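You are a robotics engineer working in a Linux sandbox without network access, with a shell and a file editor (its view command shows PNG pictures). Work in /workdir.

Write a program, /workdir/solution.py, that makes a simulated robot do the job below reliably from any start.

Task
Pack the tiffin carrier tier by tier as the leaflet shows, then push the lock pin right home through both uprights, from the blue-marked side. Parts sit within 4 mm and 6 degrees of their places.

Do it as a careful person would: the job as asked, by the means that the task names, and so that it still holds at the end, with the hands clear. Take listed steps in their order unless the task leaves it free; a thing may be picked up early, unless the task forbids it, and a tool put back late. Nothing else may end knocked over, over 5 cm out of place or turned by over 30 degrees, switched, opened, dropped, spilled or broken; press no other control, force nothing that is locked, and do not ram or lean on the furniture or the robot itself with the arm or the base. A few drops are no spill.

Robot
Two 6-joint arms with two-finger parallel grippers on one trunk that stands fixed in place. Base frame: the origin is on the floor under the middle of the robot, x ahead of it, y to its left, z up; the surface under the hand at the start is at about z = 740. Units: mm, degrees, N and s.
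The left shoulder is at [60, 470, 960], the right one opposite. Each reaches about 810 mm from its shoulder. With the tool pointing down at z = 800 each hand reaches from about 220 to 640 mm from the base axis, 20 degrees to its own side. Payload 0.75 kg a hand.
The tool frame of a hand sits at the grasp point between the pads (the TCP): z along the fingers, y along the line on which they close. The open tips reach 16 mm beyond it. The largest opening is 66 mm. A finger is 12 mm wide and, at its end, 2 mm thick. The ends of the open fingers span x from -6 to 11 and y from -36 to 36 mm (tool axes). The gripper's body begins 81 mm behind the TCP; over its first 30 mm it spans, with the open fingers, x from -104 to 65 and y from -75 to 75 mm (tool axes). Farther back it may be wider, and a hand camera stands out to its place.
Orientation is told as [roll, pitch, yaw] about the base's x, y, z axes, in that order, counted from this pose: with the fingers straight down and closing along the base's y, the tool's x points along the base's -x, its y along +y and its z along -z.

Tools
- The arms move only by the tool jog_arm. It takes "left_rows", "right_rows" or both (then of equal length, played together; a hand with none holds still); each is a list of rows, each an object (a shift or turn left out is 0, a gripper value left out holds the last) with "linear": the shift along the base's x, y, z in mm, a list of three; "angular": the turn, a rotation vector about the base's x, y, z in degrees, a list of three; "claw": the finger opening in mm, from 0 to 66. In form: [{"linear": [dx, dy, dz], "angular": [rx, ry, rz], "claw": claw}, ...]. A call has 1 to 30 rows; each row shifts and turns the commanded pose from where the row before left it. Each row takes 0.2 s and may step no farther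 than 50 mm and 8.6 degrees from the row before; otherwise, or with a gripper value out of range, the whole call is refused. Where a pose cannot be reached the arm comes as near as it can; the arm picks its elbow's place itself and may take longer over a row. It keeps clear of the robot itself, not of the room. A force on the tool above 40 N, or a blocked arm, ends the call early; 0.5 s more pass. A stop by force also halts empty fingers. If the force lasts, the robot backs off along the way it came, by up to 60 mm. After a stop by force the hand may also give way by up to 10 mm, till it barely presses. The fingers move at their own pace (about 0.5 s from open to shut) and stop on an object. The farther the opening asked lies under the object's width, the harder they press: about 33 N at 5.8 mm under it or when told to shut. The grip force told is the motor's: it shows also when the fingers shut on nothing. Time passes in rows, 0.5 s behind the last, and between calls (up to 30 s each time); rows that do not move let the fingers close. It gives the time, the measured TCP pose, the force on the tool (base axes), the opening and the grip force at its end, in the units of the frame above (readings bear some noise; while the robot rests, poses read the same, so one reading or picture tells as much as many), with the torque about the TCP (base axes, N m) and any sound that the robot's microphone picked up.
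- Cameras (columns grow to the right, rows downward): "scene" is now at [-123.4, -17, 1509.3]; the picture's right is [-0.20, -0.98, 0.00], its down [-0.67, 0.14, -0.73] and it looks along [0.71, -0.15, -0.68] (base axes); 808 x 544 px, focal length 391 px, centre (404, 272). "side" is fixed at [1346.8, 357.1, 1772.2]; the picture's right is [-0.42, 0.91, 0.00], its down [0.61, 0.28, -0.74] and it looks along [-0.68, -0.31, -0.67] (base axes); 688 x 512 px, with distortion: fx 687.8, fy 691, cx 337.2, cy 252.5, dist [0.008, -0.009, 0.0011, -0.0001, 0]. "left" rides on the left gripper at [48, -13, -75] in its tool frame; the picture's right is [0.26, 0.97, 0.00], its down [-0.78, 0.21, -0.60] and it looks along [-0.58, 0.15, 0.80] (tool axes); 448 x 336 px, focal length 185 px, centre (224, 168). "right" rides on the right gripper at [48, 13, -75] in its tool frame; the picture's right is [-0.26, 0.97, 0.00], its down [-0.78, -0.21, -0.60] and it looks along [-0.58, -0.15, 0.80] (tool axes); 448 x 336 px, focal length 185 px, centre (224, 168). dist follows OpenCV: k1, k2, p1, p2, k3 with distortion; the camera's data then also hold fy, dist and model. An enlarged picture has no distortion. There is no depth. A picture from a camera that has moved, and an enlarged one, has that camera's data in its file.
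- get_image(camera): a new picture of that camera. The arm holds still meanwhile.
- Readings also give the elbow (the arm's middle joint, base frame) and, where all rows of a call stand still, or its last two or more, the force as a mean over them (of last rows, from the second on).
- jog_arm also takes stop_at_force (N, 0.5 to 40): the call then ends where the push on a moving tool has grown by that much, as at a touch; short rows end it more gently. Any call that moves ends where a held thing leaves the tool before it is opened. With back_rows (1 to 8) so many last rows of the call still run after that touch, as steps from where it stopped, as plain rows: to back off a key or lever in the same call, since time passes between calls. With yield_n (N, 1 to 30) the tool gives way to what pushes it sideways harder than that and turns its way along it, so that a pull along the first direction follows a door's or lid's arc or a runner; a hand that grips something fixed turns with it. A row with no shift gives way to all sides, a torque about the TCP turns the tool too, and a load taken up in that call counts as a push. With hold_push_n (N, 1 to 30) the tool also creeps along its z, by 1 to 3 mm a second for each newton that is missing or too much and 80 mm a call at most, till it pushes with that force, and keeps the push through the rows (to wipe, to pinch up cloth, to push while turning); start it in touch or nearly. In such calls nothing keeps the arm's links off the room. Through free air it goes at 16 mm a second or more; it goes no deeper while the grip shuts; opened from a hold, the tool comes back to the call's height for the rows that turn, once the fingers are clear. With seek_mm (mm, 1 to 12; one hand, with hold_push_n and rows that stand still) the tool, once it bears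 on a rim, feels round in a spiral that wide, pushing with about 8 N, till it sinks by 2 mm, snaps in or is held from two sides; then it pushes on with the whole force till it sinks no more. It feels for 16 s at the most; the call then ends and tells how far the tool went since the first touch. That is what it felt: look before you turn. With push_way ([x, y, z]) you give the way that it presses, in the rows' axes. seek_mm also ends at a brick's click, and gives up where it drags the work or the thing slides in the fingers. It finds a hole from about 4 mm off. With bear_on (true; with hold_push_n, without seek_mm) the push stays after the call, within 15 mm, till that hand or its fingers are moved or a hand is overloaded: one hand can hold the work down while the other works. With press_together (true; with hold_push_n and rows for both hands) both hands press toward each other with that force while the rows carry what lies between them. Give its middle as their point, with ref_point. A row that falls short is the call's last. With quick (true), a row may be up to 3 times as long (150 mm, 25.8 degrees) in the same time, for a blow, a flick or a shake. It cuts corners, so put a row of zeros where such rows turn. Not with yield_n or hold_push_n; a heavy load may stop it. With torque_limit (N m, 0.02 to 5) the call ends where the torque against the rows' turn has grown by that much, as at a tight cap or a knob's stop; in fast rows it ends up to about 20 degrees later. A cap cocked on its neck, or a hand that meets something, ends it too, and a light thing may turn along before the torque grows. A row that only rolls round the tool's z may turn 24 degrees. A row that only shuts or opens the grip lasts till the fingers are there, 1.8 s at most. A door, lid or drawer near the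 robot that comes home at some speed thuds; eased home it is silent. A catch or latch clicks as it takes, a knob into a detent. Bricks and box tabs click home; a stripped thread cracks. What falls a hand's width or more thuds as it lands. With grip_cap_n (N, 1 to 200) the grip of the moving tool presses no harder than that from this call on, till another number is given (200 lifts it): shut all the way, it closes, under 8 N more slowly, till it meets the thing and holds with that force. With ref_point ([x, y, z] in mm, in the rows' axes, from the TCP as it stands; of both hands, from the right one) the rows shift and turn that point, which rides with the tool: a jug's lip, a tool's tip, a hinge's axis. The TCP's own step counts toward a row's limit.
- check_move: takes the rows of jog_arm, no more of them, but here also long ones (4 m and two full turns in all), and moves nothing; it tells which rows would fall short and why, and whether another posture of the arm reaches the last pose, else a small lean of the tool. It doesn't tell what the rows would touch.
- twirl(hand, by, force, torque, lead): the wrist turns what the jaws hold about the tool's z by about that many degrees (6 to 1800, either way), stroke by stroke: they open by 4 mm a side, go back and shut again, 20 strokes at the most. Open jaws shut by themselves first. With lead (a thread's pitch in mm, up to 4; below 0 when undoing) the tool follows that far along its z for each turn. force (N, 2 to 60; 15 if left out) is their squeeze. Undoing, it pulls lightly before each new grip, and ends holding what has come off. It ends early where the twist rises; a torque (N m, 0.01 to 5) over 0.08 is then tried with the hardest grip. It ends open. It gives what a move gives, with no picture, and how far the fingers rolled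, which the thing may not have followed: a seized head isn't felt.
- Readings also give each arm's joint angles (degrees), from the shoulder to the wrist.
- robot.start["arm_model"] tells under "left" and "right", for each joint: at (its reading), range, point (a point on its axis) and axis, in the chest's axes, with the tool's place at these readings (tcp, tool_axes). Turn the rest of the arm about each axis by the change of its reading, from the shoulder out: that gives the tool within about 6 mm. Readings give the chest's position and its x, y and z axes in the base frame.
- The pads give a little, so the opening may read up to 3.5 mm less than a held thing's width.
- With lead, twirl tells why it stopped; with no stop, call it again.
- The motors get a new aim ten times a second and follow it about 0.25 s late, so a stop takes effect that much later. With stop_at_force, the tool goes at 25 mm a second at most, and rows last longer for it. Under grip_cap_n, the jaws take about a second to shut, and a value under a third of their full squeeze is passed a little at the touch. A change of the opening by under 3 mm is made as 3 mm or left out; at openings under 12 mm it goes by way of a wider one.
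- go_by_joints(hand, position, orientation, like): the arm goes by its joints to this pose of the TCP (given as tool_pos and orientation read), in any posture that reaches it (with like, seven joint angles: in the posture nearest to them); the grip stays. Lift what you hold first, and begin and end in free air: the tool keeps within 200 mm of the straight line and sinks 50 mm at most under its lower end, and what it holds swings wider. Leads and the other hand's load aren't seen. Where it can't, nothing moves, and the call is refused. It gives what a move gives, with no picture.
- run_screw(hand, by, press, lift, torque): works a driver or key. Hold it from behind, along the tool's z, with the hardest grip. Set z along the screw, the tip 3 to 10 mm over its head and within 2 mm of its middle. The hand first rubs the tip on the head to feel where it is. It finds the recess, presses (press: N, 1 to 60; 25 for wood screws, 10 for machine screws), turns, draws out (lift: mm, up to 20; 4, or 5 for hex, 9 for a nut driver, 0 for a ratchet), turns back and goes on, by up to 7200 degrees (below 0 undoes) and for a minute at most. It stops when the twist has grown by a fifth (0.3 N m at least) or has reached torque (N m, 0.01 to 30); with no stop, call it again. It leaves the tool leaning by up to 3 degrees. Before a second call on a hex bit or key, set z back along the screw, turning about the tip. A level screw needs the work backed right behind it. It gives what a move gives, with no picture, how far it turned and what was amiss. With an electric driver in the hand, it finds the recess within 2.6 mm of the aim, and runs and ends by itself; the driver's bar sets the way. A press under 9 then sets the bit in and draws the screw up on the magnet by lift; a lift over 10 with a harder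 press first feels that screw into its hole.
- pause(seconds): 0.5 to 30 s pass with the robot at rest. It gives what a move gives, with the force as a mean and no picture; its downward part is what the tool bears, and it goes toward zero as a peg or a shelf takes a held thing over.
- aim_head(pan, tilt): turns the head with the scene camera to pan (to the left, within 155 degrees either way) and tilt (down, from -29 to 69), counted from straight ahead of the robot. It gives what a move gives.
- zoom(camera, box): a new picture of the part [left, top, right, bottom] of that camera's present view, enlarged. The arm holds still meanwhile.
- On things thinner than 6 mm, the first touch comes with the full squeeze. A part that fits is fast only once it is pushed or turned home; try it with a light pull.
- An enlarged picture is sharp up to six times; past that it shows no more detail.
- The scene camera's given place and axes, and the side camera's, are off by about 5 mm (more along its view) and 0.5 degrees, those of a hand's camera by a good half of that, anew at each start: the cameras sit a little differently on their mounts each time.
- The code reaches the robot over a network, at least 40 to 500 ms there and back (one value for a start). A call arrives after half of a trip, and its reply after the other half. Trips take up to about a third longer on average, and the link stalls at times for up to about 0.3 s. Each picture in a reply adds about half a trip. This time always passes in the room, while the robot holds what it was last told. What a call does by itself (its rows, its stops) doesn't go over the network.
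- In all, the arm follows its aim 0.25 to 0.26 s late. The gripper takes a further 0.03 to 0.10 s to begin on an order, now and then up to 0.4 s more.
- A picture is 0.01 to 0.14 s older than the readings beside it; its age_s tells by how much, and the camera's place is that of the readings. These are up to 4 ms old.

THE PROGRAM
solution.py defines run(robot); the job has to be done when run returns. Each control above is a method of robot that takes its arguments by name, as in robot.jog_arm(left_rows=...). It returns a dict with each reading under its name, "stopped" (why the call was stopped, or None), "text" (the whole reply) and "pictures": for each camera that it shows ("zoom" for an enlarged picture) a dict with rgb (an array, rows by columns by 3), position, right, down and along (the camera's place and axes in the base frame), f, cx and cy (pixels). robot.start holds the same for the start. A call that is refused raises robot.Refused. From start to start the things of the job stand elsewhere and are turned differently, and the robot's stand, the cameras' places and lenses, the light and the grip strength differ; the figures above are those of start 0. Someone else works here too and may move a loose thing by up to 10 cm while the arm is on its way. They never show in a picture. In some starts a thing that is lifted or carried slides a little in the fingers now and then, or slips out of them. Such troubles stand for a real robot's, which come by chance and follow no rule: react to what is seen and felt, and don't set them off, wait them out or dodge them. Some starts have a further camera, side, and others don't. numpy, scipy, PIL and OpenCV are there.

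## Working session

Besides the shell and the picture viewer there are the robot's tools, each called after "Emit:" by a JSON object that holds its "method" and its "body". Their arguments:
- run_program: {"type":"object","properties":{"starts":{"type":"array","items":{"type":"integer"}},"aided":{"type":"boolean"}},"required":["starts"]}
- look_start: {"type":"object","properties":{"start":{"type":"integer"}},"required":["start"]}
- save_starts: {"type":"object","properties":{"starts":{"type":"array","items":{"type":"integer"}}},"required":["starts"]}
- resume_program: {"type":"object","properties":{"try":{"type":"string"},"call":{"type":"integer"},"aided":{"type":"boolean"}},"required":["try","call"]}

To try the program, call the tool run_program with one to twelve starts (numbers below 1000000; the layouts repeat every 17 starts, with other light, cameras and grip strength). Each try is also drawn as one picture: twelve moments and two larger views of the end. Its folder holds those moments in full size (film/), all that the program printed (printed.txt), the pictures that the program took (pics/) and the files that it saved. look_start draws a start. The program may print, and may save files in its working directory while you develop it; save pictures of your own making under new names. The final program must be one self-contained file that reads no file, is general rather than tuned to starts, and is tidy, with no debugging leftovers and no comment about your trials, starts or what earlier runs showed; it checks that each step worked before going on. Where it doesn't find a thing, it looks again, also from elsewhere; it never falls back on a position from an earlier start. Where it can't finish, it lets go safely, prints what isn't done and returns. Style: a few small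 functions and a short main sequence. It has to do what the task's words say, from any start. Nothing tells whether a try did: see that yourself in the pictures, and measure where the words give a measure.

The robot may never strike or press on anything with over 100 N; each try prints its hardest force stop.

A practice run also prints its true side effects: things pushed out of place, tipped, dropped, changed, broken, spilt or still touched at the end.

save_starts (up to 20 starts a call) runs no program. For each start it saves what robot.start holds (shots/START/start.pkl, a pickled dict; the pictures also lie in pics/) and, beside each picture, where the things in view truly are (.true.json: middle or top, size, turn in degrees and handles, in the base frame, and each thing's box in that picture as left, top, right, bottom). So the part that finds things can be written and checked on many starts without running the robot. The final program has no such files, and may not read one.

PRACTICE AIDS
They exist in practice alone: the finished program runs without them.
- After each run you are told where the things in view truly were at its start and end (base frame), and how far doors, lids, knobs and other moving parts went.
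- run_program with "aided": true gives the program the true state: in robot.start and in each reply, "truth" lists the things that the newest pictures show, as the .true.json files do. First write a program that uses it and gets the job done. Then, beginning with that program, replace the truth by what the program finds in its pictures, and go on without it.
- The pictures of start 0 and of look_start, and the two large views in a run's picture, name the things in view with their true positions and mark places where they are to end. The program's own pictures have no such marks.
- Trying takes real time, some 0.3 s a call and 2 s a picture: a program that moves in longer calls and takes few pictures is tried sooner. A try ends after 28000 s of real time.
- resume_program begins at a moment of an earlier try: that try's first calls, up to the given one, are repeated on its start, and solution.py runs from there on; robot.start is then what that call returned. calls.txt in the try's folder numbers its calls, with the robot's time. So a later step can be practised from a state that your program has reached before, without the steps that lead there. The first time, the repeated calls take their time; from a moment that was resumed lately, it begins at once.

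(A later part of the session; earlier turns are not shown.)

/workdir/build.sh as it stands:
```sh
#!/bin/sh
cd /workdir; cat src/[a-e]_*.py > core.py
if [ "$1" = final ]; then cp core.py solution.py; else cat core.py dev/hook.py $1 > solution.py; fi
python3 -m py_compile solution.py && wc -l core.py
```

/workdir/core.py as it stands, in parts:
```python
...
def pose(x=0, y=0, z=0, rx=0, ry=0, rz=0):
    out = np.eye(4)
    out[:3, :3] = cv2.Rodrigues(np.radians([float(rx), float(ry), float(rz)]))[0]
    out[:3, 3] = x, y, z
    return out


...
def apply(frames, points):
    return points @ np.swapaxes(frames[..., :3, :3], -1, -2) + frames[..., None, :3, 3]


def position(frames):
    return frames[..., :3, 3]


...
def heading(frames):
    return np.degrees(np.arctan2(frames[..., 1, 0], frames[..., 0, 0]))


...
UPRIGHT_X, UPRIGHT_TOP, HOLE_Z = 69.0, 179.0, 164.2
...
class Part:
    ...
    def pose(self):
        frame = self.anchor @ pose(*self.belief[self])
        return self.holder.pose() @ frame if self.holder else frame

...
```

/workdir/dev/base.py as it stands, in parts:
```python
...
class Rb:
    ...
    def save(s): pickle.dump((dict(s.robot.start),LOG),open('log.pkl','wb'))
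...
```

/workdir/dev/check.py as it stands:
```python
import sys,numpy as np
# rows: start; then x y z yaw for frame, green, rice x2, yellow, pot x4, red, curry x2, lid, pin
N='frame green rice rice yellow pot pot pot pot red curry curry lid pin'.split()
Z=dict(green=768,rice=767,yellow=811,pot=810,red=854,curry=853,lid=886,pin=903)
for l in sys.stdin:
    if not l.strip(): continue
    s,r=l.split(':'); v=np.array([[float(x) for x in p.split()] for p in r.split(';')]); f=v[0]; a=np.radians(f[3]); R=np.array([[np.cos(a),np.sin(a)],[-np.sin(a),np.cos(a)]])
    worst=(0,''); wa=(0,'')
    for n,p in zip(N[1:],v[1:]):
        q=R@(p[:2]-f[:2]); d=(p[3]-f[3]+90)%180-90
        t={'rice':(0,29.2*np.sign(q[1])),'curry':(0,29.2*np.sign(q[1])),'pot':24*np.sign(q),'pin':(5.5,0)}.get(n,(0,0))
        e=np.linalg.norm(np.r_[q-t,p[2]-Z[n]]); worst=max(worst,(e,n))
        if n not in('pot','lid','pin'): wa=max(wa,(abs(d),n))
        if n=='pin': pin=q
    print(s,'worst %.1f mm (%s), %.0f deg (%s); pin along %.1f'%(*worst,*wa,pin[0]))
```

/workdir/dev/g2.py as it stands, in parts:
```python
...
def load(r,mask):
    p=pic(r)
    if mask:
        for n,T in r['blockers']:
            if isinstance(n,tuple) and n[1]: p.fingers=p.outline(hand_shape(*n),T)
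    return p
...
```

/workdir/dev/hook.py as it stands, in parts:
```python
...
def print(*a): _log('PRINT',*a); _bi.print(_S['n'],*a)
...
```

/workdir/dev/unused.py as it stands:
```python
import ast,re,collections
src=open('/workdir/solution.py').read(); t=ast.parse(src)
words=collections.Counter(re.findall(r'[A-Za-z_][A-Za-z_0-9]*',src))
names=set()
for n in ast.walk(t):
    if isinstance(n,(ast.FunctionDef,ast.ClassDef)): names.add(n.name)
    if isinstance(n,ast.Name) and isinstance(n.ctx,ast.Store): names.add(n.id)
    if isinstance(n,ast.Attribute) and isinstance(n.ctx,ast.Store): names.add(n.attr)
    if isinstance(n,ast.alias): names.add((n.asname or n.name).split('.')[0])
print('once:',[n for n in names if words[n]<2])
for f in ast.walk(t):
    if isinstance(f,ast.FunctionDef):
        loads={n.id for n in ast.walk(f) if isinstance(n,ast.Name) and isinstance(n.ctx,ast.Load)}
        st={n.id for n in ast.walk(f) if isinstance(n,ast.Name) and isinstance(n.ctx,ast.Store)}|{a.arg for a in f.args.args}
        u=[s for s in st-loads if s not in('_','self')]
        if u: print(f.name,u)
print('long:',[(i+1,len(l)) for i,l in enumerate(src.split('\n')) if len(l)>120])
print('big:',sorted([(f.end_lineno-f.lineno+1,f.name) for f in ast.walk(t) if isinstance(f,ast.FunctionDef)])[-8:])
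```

```bash
cd /workdir; for d in runs/051_*; do echo "== $d"; grep -E "PRINT (blind|hand|Look|Giv)" $d/log.txt | cut -c1-130; done; grep -E "find (left|right)" runs/051_start191/log.txt | cut -c1-120 | sort -k11 -r | head -12
```

```text
== runs/051_start185
  9   24 PRINT blind ['yellow tier', 'red tier', 'curry box', 'rice box']
168  326 PRINT hand found rice box err [-9.4 -1.5  9.7] h0.0 l7.4/8
311  697 PRINT hand found yellow tier err [-3.7  0.3 10.6] h0.3 l0.0/0
490 1151 PRINT hand found red tier err [-1.1  0.9 -1.6] h0.5 l0.0/0
547 1280 PRINT hand found curry box err [-2.5  2.1 -0.8] h-0.3 l0.0/0
== runs/051_start186
  9   21 PRINT blind ['green tier', 'yellow tier', 'red tier', 'rice box', 'lock pin']
 87  150 PRINT hand found green tier err [ 2.7  2.8 -2.1] h0.0 l0.0/0
231  427 PRINT hand found rice box err [ 2.4 -1.5 -1. ] h-0.1 l0.0/0
337  692 PRINT hand found yellow tier err [ 1.5  0.7 13.4] h0.2 l0.0/0
551 1136 PRINT hand found red tier err [ 6.  -1.5 -0.5] h0.2 l0.0/0
717 1453 PRINT hand found lock pin err [487.8 186.5 -44.6] h-26.8 l26.6/90
718 1462 PRINT Looking again: there is no way to pack the lock pin
== runs/051_start187
  8   19 PRINT blind ['frame', 'green tier', 'yellow tier', 'curry box', 'rice box', 'chutney pot', 'lock pin']
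 79  162 PRINT hand found frame err [0.3 1.7 0.5] h-0.5 l0.0/0
 90  213 PRINT hand found green tier err [ 1.2  3.9 -1.8] h-0.1 l0.0/0
222  471 PRINT hand found rice box err [-179.6  419.7  143.8] h-11.3 l23.9/0
228  511 PRINT Looking again: the rice box is not under the hand
360  831 PRINT hand found yellow tier err [ 0.8  0.3 10.4] h-0.1 l0.0/0
413  934 PRINT hand found chutney pot err [ 3.7  2.  -2.9] h-0.0 l0.0/0
591 1271 PRINT hand found curry box err [ 3.1  2.1 -1.7] h-0.2 l0.0/0
703 1476 PRINT hand found lock pin err [ 3.  -1.1 -4.1] h-0.1 l0.0/90
== runs/051_start191
  9   24 PRINT blind ['frame', 'red tier', 'lid', 'curry box', 'rice box', 'chutney pot', 'lock pin']
153  611 PRINT Giving up: a frame is nowhere to be seen
== runs/051_start193
  9   23 PRINT blind ['frame', 'green tier', 'yellow tier', 'red tier', 'lid', 'curry box', 'rice box', 'lock pin']
 77  180 PRINT hand found frame err [ 322.  -118.8   -9. ] h30.1 l39.1/0
102  277 PRINT hand found green tier err [-8.9  4.1 12.9] h-0.0 l0.0/0
103  288 PRINT Looking again: there is no way to pack the green tier
208  499 PRINT hand found rice box err [-7.1  2.  -1.3] h0.1 l0.0/0
349  851 PRINT hand found yellow tier err [-6.8  3.3 11.3] h-0.4 l0.0/0
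570 1319 PRINT hand found red tier err [-10.7   2.8  11.8] h-0.5 l0.0/0
609 1400 PRINT hand found curry box err [-6.1  3.   1.5] h0.8 l7.0/6
733 1634 PRINT hand found lid err [-10.6   1.6  10.6] h0.0 l0.0/0
773 1721 PRINT hand found lock pin err [-5.5  3.6 -4.7] h-0.1 l0.0/90
== runs/051_start194
  9   22 PRINT blind ['frame', 'curry box', 'rice box']
 93  202 PRINT hand found frame err [2.4 1.6 0.5] h-2.5 l0.0/0
205  468 PRINT hand found rice box err [-0.1 -0.1 -0.1] h0.2 l0.0/0
540 1180 PRINT hand found curry box err [1.7 4.2 0.8] h0.1 l6.1/6
== runs/051_start195
  9   23 PRINT blind ['lid', 'curry box', 'rice box']
251  473 PRINT hand found rice box err [0.4 0.3 4.1] h0.7 l0.0/0
465  930 PRINT Looking again: the chutney pot is not seated
530 1106 PRINT Looking again: the right arm was stopped: stopped in row 5 (right hand): the held thing left the tool; the commande
572 1204 PRINT Looking again: the chutney pot is not seated
856 1808 PRINT hand found curry box err [2.  4.4 3.5] h0.8 l0.0/0
1007 2112 PRINT hand found lid err [-3.5  0.3 10.4] h0.0 l0.0/0
1041 2187 PRINT Looking again: the left arm was stopped: out of reach
== runs/051_start196
  9   24 PRINT blind ['frame', 'green tier', 'lid', 'rice box', 'chutney pot']
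 88  194 PRINT hand found frame err [-2.2 -3.1  0.5] h-0.1 l0.0/0
119  340 PRINT hand found green tier err [-4.3 -0.9 11.2] h0.6 l0.0/0
219  567 PRINT hand found rice box err [-8.2  1.   7.6] h0.0 l9.0/9
352  865 PRINT hand found chutney pot err [-4.8  0.3 -2.6] h0.0 l0.0/0
590 1373 PRINT Looking again: the right arm was stopped: stopped in row 5 (right hand): the held thing left the tool; the commande
683 1578 PRINT hand found lid err [-6.   1.  10.9] h0.0 l0.0/0
== runs/051_start200
  9   23 PRINT blind ['green tier', 'red tier', 'curry box', 'rice box']
110  225 PRINT hand found green tier err [-6.  -0.2 10.8] h0.1 l0.0/0
208  414 PRINT hand found rice box err [-13.7  -5.2  13.7] h-0.1 l0.0/0
368  767 PRINT Looking again: the right arm was stopped: stopped in row 5 (right hand): the held thing left the tool; the commande
540 1147 PRINT hand found red tier err [-4.6 -2.1 -2.2] h0.2 l0.0/0
592 1264 PRINT hand found curry box err [-7.9 -0.7 11.5] h0.1 l0.0/0
== runs/051_start209
  9   21 PRINT blind ['curry box', 'rice box']
101  162 PRINT Looking again: the right arm was stopped: stopped in row 6 (right hand): the held thing left the tool; the commande
224  431 PRINT hand found rice box err [-5.6 -9.4  6.2] h-1.4 l3.4/0
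281  544 PRINT Looking again: the right arm was stopped: stopped in row 9 (right hand): the held thing left the tool; the commande
473  920 PRINT Looking again: the right arm was stopped: stopped in row 5 (right hand): the held thing left the tool; the commande
683 1309 PRINT hand found curry box err [-1.3 -4.4 -0.7] h-0.5 l0.0/0
148  560    find left frame [ 358.2 -235.1  740. ] x4 False sc 0.68 0.59 0.59 n 30 d [-2.8  0.3  2.3  0.5  6.9 -0.1] 
 84  197    find right frame [ 327.4 -149.8  740. ] x4 False sc 0.50 0.49 0.46 n 164 d [ 29.4   0.9  -7.7  16.9 -16.5   
129  444    find left frame [ 467.6 -242.8  740. ] x4 False sc 0.50 0.40 0.40 n 48 d [ -2.8  -0.2  -6.7  -4.  -17.4  11.
 94  232    find right frame [ 519.8 -308.5  740. ] x4 False sc 0.45 0.45 0.45 n 327 d [  2.6 -20.4 -10.5  13.1   0.5  -
 82  197    find right frame [ 527.4 -289.4  740. ] x4 False sc 0.45 0.45 0.44 n 196 d [ 23.4   6.  -12.3  -0.4 -22.1 -1
109  334    find right frame [ 513.7 -172.5  740. ] x4 False sc 0.44 0.44 0.44 n 223 d [-0.3 -1.1 -0.6  0.1 -0.   0.3] 
100  290    find right frame [ 405.9 -189.7  740. ] x4 False sc 0.44 0.44 0.35 n 124 d [ 19.  -10.3   4.9  -3.5   0.3  -
 83  197    find right frame [ 326.9 -113.5  740. ] x4 False sc 0.43 0.41 0.41 n 57 d [-0.7 -0.1 -1.8 -0.4  0.7  0.2] 
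104  290    find right frame [ 475.9 -108.3  740. ] x4 False sc 0.43 0.39 0.39 n 103 d [ 10.1  10.7 -12.5   2.3   0.9  -
103  290    find right frame [ 505.9 -306.   740. ] x4 False sc 0.42 0.42 0.42 n 276 d [ 1.4  0.7 -4.6 -0.   0.1  0.5] 
 91  232    find right frame [ 499.  -228.1  740. ] x4 False sc 0.31 0.30 0.30 n 376 d [ -7.  -13.4 -10.2 -13.    1.3  -
 92  232    find right frame [ 528.9 -114.3  740. ] x4 False sc 0.31 0.29 0.29 n 321 d [-0.7  4.9  3.9  0.6 -0.5 -3. ] 
```

```bash
cd /workdir && grep -hE "find (left|right).* True" runs/051_*/log.txt | sed -E 's/\[[^]]*\] x/x/; s/ d \[[^]]*\]//' | cut -c10-130 | sort -t' ' -k1,1 | awk '{print}' | sort -k5 | head -50; echo; grep -E "find left frame|find right frame" runs/051_start191/log.txt | cut -c1-90 | head -50 | awk '{printf "%s %s %s %s %s %s|", $1,$4,$6,$7,$8,$(NF-5)} END{print ""}'
```

```text
   find right frame x4 True sc 0.60 0.60 0.47 n 358 err [ 322.  -118.8   -9. ] h30.1 l39.1/0
   find right frame x4 True sc 0.72 0.72 0.72 n 243 err [2.4 1.6 0.5] h-2.5 l0.0/0
   find right frame x4 True sc 0.79 0.79 0.79 n 236 err [-2.2 -3.1  0.5] h-0.1 l0.0/0
   find left lid x2 True sc 0.83 0.83 0.83 n 166 err [-6.   1.  10.9] h0.0 l0.0/0
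   find left lid x2 True sc 0.87 0.87 0.87 n 156 err [-10.6   1.6  10.6] h0.0 l0.0/0
    find left lid x2 True sc 0.88 0.88 0.88 n 147 err [-3.5  0.3 10.4] h0.0 l0.0/0
   find right rice box x2 True sc 0.61 0.61 0.61 n 140 err [-5.6 -9.4  6.2] h-1.4 l3.4/0
   find right rice box x2 True sc 0.66 0.66 0.65 n 154 err [-7.1  2.  -1.3] h0.1 l0.0/0
   find left yellow tier x2 True sc 0.69 0.68 0.68 n 172 err [ 1.5  0.7 13.4] h0.2 l0.0/0
   find right rice box x2 True sc 0.69 0.68 0.68 n 175 err [-9.4 -1.5  9.7] h0.0 l7.4/8
   find right rice box x2 True sc 0.69 0.69 0.69 n 166 err [-0.1 -0.1 -0.1] h0.2 l0.0/0
   find left green tier x2 True sc 0.70 0.70 0.70 n 185 err [-6.  -0.2 10.8] h0.1 l0.0/0
   find right lock pin x2 True sc 0.71 0.71 0.70 n 121 err [487.8 186.5 -44.6] h-26.8 l26.6/90
   find right rice box x2 True sc 0.71 0.71 0.71 n 164 err [-8.2  1.   7.6] h0.0 l9.0/9
   find left green tier x2 True sc 0.71 0.71 0.71 n 195 err [-4.3 -0.9 11.2] h0.6 l0.0/0
   find left yellow tier x2 True sc 0.72 0.72 0.72 n 297 err [-3.7  0.3 10.6] h0.3 l0.0/0
   find right rice box x2 True sc 0.73 0.73 0.73 n 169 err [ 2.4 -1.5 -1. ] h-0.1 l0.0/0
   find right rice box x2 True sc 0.74 0.73 0.73 n 131 err [-13.7  -5.2  13.7] h-0.1 l0.0/0
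   find right curry box x2 True sc 0.74 0.74 0.74 n 176 err [-6.1  3.   1.5] h0.8 l7.0/6
   find right curry box x2 True sc 0.75 0.75 0.75 n 153 err [-1.3 -4.4 -0.7] h-0.5 l0.0/0
   find right lock pin x2 True sc 0.76 0.75 0.75 n 137 err [-5.5  3.6 -4.7] h-0.1 l0.0/90
   find right lock pin x2 True sc 0.76 0.76 0.76 n 137 err [ 3.  -1.1 -4.1] h-0.1 l0.0/90
   find left red tier x2 True sc 0.76 0.76 0.76 n 229 err [ 6.  -1.5 -0.5] h0.2 l0.0/0
   find right curry box x2 True sc 0.78 0.78 0.78 n 155 err [-7.9 -0.7 11.5] h0.1 l0.0/0
   find right curry box x2 True sc 0.78 0.78 0.78 n 158 err [ 3.1  2.1 -1.7] h-0.2 l0.0/0
   find left red tier x2 True sc 0.78 0.78 0.78 n 299 err [-1.1  0.9 -1.6] h0.5 l0.0/0
   find right curry box x2 True sc 0.79 0.79 0.79 n 128 err [1.7 4.2 0.8] h0.1 l6.1/6
   find right chutney pot x2 True sc 0.79 0.79 0.79 n 134 err [ 3.7  2.  -2.9] h-0.0 l0.0/0
   find left red tier x2 True sc 0.79 0.79 0.79 n 299 err [-4.6 -2.1 -2.2] h0.2 l0.0/0
   find left yellow tier x2 True sc 0.79 0.79 0.79 n 352 err [-6.8  3.3 11.3] h-0.4 l0.0/0
   find right chutney pot x2 True sc 0.80 0.80 0.80 n 128 err [-4.8  0.3 -2.6] h0.0 l0.0/0
   find right curry box x2 True sc 0.81 0.80 0.80 n 152 err [-2.5  2.1 -0.8] h-0.3 l0.0/0
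   find right rice box x2 True sc 0.82 0.82 0.82 n 165 err [0.4 0.3 4.1] h0.7 l0.0/0
   find right curry box x2 True sc 0.83 0.83 0.83 n 157 err [2.  4.4 3.5] h0.8 l0.0/0
   find left red tier x2 True sc 0.83 0.83 0.83 n 299 err [-10.7   2.8  11.8] h-0.5 l0.0/0
   find left yellow tier x2 True sc 0.84 0.84 0.84 n 343 err [ 0.8  0.3 10.4] h-0.1 l0.0/0
   find left green tier x2 True sc 0.87 0.87 0.87 n 234 err [-8.9  4.1 12.9] h-0.0 l0.0/0
   find right green tier x2 True sc 0.89 0.89 0.89 n 190 err [ 1.2  3.9 -1.8] h-0.1 l0.0/0
   find right green tier x2 True sc 0.92 0.92 0.92 n 166 err [ 2.7  2.8 -2.1] h0.0 l0.0/0
   find right rice box x3 True sc 0.64 0.64 0.64 n 97 err [-179.6  419.7  143.8] h-11.3 l23.9/0

82 right [ 527.4 -289.4 0.44|83 right [ 326.9 -113.5 0.41|84 right [ 327.4 -149.8 0.46|91 right [ 499. -228.1 0.30|92 right [ 528.9 -114.3 0.29|93 right [769.4 -56.8 740. 0.32|94 right [ 519.8 -308.5 0.45|95 right [364.2 -84.9 740. 0.41|99 right [ 457.7 -233. 0.29|100 right [ 405.9 -189.7 0.35|103 right [ 505.9 -306. 0.42|104 right [ 475.9 -108.3 0.39|109 right [ 513.7 -172.5 0.44|111 right [769.1 -65.3 740. 0.35|113 right [366.2 -91.1 740. 0.33|119 left [425.6 327.9 740. 0.32|120 left [545.5 658.7 740. 0.25|121 left [798.7 232.6 740. n|122 left [364.7 65.1 740. 0.26|123 left [452.4 535.9 740. 0.45|124 left [730.9 181.9 740. n|128 left [464.3 336.2 740. 0.42|129 left [ 467.6 -242.8 0.40|130 left [775. -77.7 740. 0.39|131 left [602.3 92.1 740. 0.34|132 left [752.8 203.2 740. n|133 left [362.5 -68.6 740. 0.40|137 left [788.2 218.4 740. 0.45|138 left [482.5 328.7 740. n|139 left [425.5 82.4 740. 0.75|140 left [500.1 642.6 740. 0.31|141 left [448.9 592.4 740. 0.28|146 left [441.5 337.5 740. 0.42|147 left [530.3 -69. 740. 0.44|148 left [ 358.2 -235.1 0.59|149 left [341.4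 -93.8 740. 0.46|150 left [774.6 -78.4 740. 0.43|151 left [758.1 194.3 740. 0.34|
```

```bash
cd /workdir && python3 - <<'EOF'
from PIL import Image, ImageDraw
import glob,os
W=Image.new('RGB',(1600,900))
L=['/workdir/runs/051_start186/o0717.jpg','/workdir/runs/051_start187/o0222.jpg','/workdir/runs/051_start193/o0077.jpg']
fs=[f for f in sorted(glob.glob('/workdir/runs/051_start191/pics/*.png')) if ('left' in f or 'right' in f) and int(os.path.basename(f)[:3])>5]
for i,f in enumerate(L+['']+fs[:8]):
    if not f: continue
    im=Image.open(f); im.thumbnail((398,298)); W.paste(im,(i%4*400,i//4*300))
W.save('/workdir/m.png')
EOF
```

```text
(no output)
```

View /workdir/m.png

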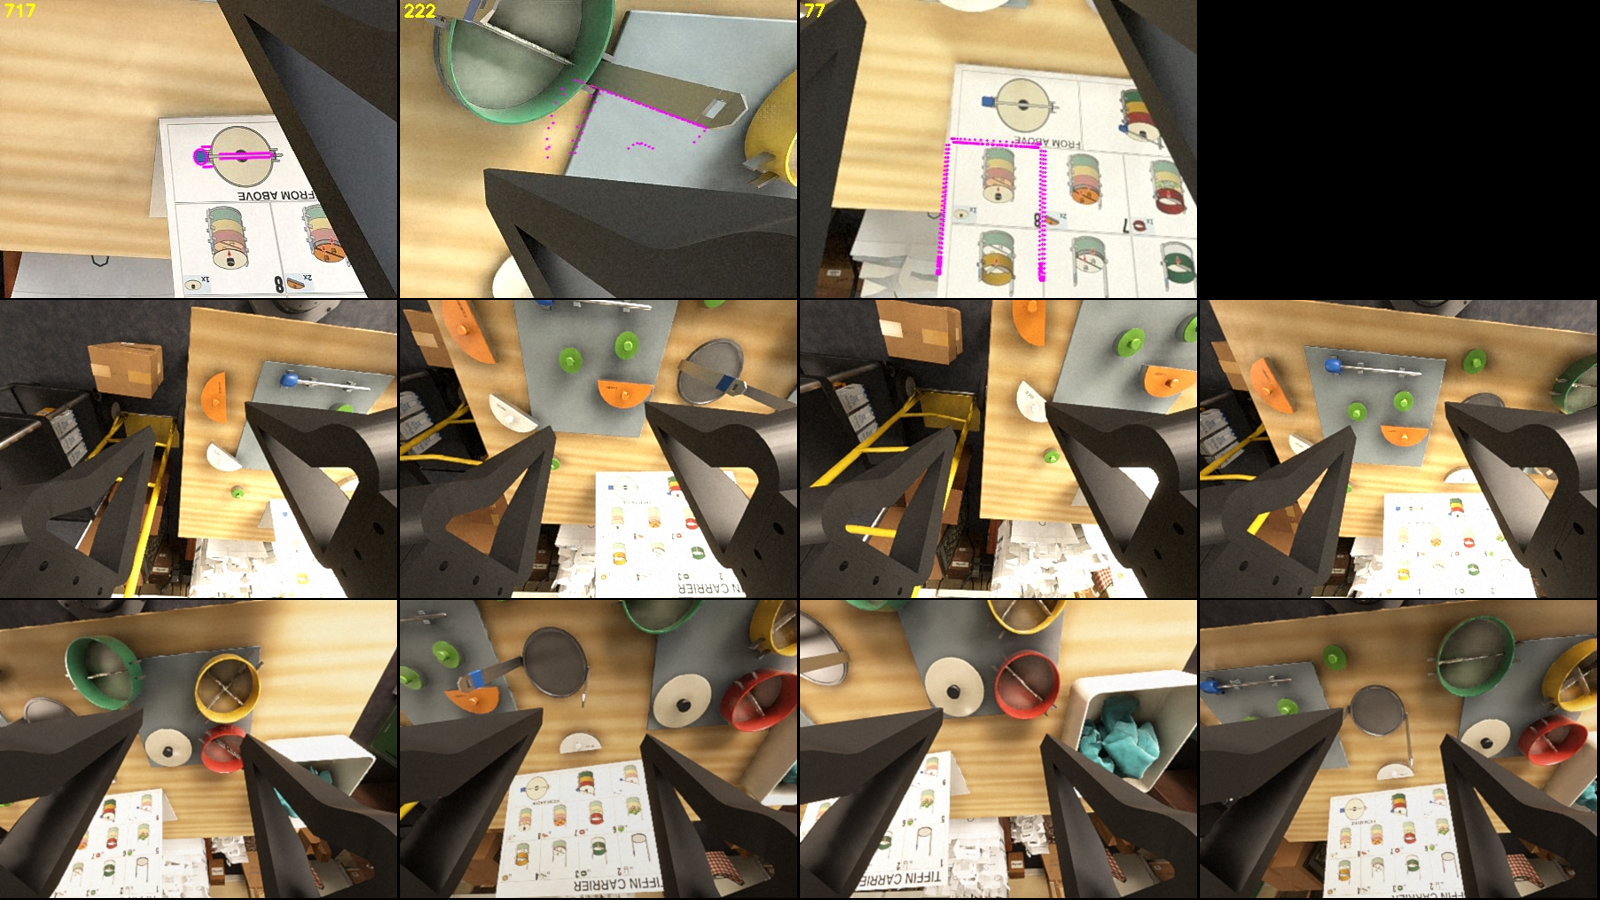

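```bash
cd /workdir && python3 dev/check.py <<'EOF'
190:355 -45 829 -91;355 -45 768 89;383 -46 767 -91;326 -45 767 89;355 -46 811 -90;379 -70 810 -82;331 -21 810 -17;378 -23 810 30;330 -70 810 -116;354 -45 854 -91;385 -45 853 -91;325 -44 853 89;355 -46 886 -133;355 -51 903 179
192:360 2 829 -120;359 2 768 -119;385 -12 767 -119;335 17 767 60;360 1 811 -120;327 -8 810 158;369 -30 810 150;351 34 810 -27;393 11 810 -160;361 1 854 -119;387 -12 853 -120;335 16 853 61;361 1 886 -138;357 -3 903 -173
197:362 -32 829 -121;362 -32 768 60;388 -47 767 -121;337 -16 767 60;362 -32 811 60;329 -41 810 -108;354 1 810 -121;396 -24 810 18;371 -65 810 -5;363 -32 854 -120;337 -17 853 60;388 -47 853 -120;362 -32 886 -126;359 -37 903 -158
198:333 -5 829 -122;332 -6 768 -122;308 10 767 58;357 -21 767 -123;333 -5 811 -122;341 -37 810 164;365 4 810 -90;325 28 810 -45;299 -13 810 81;333 -5 854 -122;307 11 853 58;358 -19 853 -121;333 -6 886 -110;329 -9 903 -156
216:346 44 829 -120;347 44 768 -120;323 59 767 60;372 29 767 -120;347 44 811 60;356 12 810 -134;379 53 810 -105;314 35 810 105;338 78 810 104;346 44 854 -120;321 59 853 60;371 30 853 -120;347 43 886 -154;343 39 903 -102
207:352 -55 829 -90;353 -55 768 89;324 -55 767 89;381 -55 767 -91;354 -54 811 -90;378 -79 810 -82;329 -31 810 -15;376 -29 810 29;329 -78 810 -42;353 -55 854 -90;381 -55 853 -90;324 -55 853 90;352 -55 886 -133;353 -61 903 -119
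214:351 -36 829 -117;351 -36 768 63;378 -50 767 -117;325 -24 767 63;351 -36 811 64;361 -69 810 -30;339 -3 810 -117;383 -26 810 18;318 -47 810 -65;351 -36 854 -117;376 -50 853 -116;325 -23 853 63;351 -37 886 -122;347 -41 903 -151
215:335 -8 829 -119;335 -8 768 -118;362 -21 767 -119;309 8 767 61;334 -8 811 -118;302 -17 810 76;326 25 810 -24;368 1 810 -104;345 -41 810 174;335 -8 854 -119;360 -21 853 -118;310 7 853 61;335 -7 886 -123;332 -13 903 -151
233:345 42 829 -105;346 43 768 -105;317 50 767 76;374 35 767 -105;346 42 811 75;315 24 810 -104;374 59 810 -90;362 14 810 150;329 71 810 119;345 42 854 -104;317 50 853 75;374 35 853 -104;345 42 886 -154;344 37 903 -134
188:396 -43 829 -89;395 -42 768 -90;426 -42 767 -89;368 -42 767 90;396 -43 811 -89;422 -18 810 -113;371 -19 810 1;420 -66 810 -177;371 -67 810 60;397 -43 854 -89;425 -41 853 -89;366 -43 853 91;396 -42 886 -117;397 -48 903 -121
189:357 -30 829 -120;357 -31 768 -120;332 -16 767 59;382 -46 767 -120;357 -31 811 -120;324 -40 810 120;391 -22 810 -73;348 2 810 4;366 -63 810 -8;357 -30 854 60;331 -16 853 61;382 -45 853 -120;358 -30 886 -121;353 -35 903 -148
EOF
cat > dev/blue.py <<'EOF'
import sys,glob,pickle,os,json; sys.path.insert(0,'/workdir')
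from core import *
from PIL import Image
out=[]
for d in sorted(sum((glob.glob('/workdir/runs/%s_*'%n) for n in sys.argv[1:]),[])):
    if not os.path.exists(d+'/rec.pkl'): continue
    R=[r for r in pickle.load(open(d+'/rec.pkl','rb')) if r['ok'] and r['kind']=='frame']
    calls=[int(l.split()[0]) for l in open(d+'/calls.txt') if l.split()[3] in('zoom','get_image')]
    fs=[f for f in sorted(glob.glob(d+'/pics/*.png'),key=lambda f:int(os.path.basename(f).split('_')[0])) if not os.path.basename(f).startswith('000')]
    M=dict(zip(calls,fs))
    for r in R:
        if not r['tag'].startswith('find') or r['pic'] not in M: continue
        rgb=np.asarray(Image.open(M[r['pic']]).convert('RGB'),np.float32)
        band=np.array([list(product([UPRIGHT_X],range(-6,7,2),range(140,155,2)))],float); b=[]
        for a in(0,180):
            p=apply(r['pose']@pose(rz=a),band); px=p[...,:2]/p[...,2:]*r['f']+r['c']
            red,_,blue=cv2.remap(rgb,(px-.5).astype(np.float32),None,cv2.INTER_LINEAR)[0].T; b.append(np.log((blue+8)/(red+8)).mean())
        out.append((abs(b[0]-b[1]),max(b),min(b),d[-12:],r['pic'],r['tag'][:12],heading(r['cam']@r['pose']),position(r['cam']@r['pose'])[:2].round()))
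print(len(out))
for o in sorted(out,key=lambda o:o[0])[:14]: print('%.2f %.2f %.2f'%o[:3],*o[3:6],'%.0f'%o[6],o[7])
print(np.percentile([o[1] for o in out],[0,5,50,95,100]),np.percentile([o[2] for o in out],[0,5,50,95,100]))
EOF
python3 dev/blue.py 040 043 044 045 046 047 051
```

```text
190 worst 2.1 mm (pot), 1 deg (yellow); pin along 6.0
192 worst 1.8 mm (curry), 1 deg (rice); pin along 5.8
197 worst 1.1 mm (pot), 1 deg (yellow); pin along 5.8
198 worst 1.7 mm (pot), 1 deg (rice); pin along 5.5
216 worst 2.3 mm (rice), 0 deg (yellow); pin along 5.8
207 worst 2.2 mm (yellow), 1 deg (rice); pin along 6.0
214 worst 1.7 mm (pot), 1 deg (yellow); pin along 6.3
215 worst 1.9 mm (rice), 1 deg (yellow); pin along 5.8
233 worst 1.4 mm (green), 1 deg (rice); pin along 5.1
188 worst 2.5 mm (pot), 1 deg (rice); pin along 5.0
189 worst 1.4 mm (pot), 1 deg (rice); pin along 6.3
51
0.04 -0.10 -0.14 051_start193 77 find right f 92 [774. -89.]
0.20 -0.25 -0.45 051_start194 93 find right f 79 [549. -52.]
0.25 -0.09 -0.34 051_start196 88 find right f 13 [452. -16.]
0.65 0.22 -0.43 051_start185 10 find scene f 88 [436.  68.]
0.67 0.38 -0.29 046_start133 10 find scene f 90 [534.  53.]
0.71 0.47 -0.24 044_start143 10 find scene f 81 [551. -51.]
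0.74 0.51 -0.23 043_start150 10 find scene f 91 [531.  59.]
0.77 0.35 -0.42 043_start134 10 find scene f 88 [442.  71.]
0.77 0.38 -0.39 047_start184 10 find scene f 90 [541.  60.]
0.82 0.47 -0.35 040_start116 45 find scene f 89 [550.  53.]
0.83 0.48 -0.35 040_start116 122 find scene f 89 [547.  55.]
0.85 0.50 -0.35 043_start126 10 find scene f 81 [550. -49.]
0.85 0.50 -0.35 040_start116 164 find scene f 90 [548.  55.]
0.86 0.51 -0.35 040_start116 101 find scene f 89 [546.  55.]
[-0.24900866  0.06273586  0.71565813  1.20103723  1.30137444] [-0.68074661 -0.5297834  -0.36620304 -0.17914985 -0.12072188]
```

```bash
cd /workdir && ./build.sh final && python3 dev/unused.py; cp solution.py bak/solution_052.py; grep -n -i -E "truth|pickle|open\(|debug|trial|start [0-9]|runs/" solution.py; diff bak/solution_048.py solution.py | grep -E '^[<>]' | cut -c1-125
```

```text
1872 core.py
once: ['__getitem__', 'run']
long: []
big: [(20, 'find'), (20, 'packing_plan'), (20, 'step'), (20, 'tier_shape'), (21, 'frame_plan'), (21, 'line_up'), (21, 'pick'), (22, 'sweep')]
<     """Edge samples to look for in pictures, and convex blocks that hide things and take up room."""
>     """Edge samples and painted points to look for in pictures, and convex blocks that hide things and take up room."""
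<         self.samples, self.blocks, self.rod_axis = [], [], rod_axis
>         self.samples, self.paint, self.blocks, self.rod_axis = [], np.zeros((0, 3)), [], rod_axis
>     shape.paint = np.vstack([circle(60.1, 40, 18), circle(57.8, 40, 18)])
>     shape.paint = np.vstack([circle(13, 21, 16), circle(19, 21, 16), circle(3, 34, 4)])
< COLOUR_SLACK = {PALE: (0.25, 0.09, 0.12), STEEL: (0.35, 0.11, 0.11)}
> TABLE_TINT = (0.22, -0.4)
> def colour_slack(kind):
>     return np.array({PALE: (0.25, 0.09, 0.12), STEEL: (0.35, 0.11, 0.11)}.get(kind.colour, (0.6, 0.2, 0.25)))
> 
> 
< def visible(picture, shape, frame, blockers):
<     """The samples of a shape that show in the picture; blockers are pairs of shape and pose."""
<     points = shape.edges(position(inv(frame)))
<     seen = apply(frame, points)
> def unhidden(picture, seen, blockers):
>     """Which of these points show in the picture; blockers are pairs of shape and pose."""
>     return shown
> 
> 
> def visible(picture, shape, frame, blockers):
>     """The edge samples of a shape that show in the picture."""
>     points = shape.edges(position(inv(frame)))
>     shown = unhidden(picture, apply(frame, points), blockers)
> def miscoloured(picture, kind, frame, blockers):
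>     """Whether a tier or a box shows enough of its paint to tell that it is another kind of the same shape."""
>     seen = apply(frame, kind.shape.paint)
>     seen = seen[unhidden(picture, seen, blockers + [(kind.shape, frame)])]
>     if len(seen) < 12:
>         return False
>     red, green, blue = np.log(picture.sample(picture.rgb, seen[None])[0] + 8).T
>     tints, rivals = np.c_[red - green, blue - green] - TABLE_TINT, TIERS if kind in TIERS else (RICE, CURRY)
>     votes = np.argmin([norm((tints - rival.colour[1:]) / colour_slack(rival)[1:], axis=1) for rival in rivals], axis=0)
>     return np.mean(votes == rivals.index(kind)) < 0.4
> 
> 
<         height, slack = kind.blob[1] + raised, COLOUR_SLACK.get(kind.colour, (0.6, 0.2, 0.25))
<         like = np.exp(-0.5 * (((self.colours(height) - kind.colour) / slack) ** 2).sum(2))
>         height = kind.blob[1] + raised
>         like = np.exp(-0.5 * (((self.colours(height) - kind.colour) / colour_slack(kind)) ** 2).sum(2))
>         """The best fit of a part about where it is believed to be; it scores zero in the wrong colour."""
<         return fit_shape(picture, part.shape, inv(camera.pose()) @ part.pose(), spread, self.blockers(camera, part))
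>         blockers = self.blockers(camera, part)
>         fit = fit_shape(picture, part.shape, inv(camera.pose()) @ part.pose(), spread, blockers)
>         return fit._replace(score=0) if miscoloured(picture, part.kind, fit.pose, blockers) else fit
<         if not best or not self.credible(kind, best):
>         if not best or not self.credible(camera, kind, best):
<     def credible(self, kind, find):
>     def credible(self, camera, kind, find):
>         others += [slid_to(twin.pose(), camera.pose(), find.pose[2, 3]) for twin in self.known(kind)]
> def park_both(cell):
>     for arm in cell.arms:
>         park(cell, arm)
> 
> 
<     for arm in cell.arms:
<         park(cell, arm)
>     park_both(cell)
>     park_both(cell)
<             for arm in cell.arms:
<                 park(cell, arm)
<             return
>             return park_both(cell)
```

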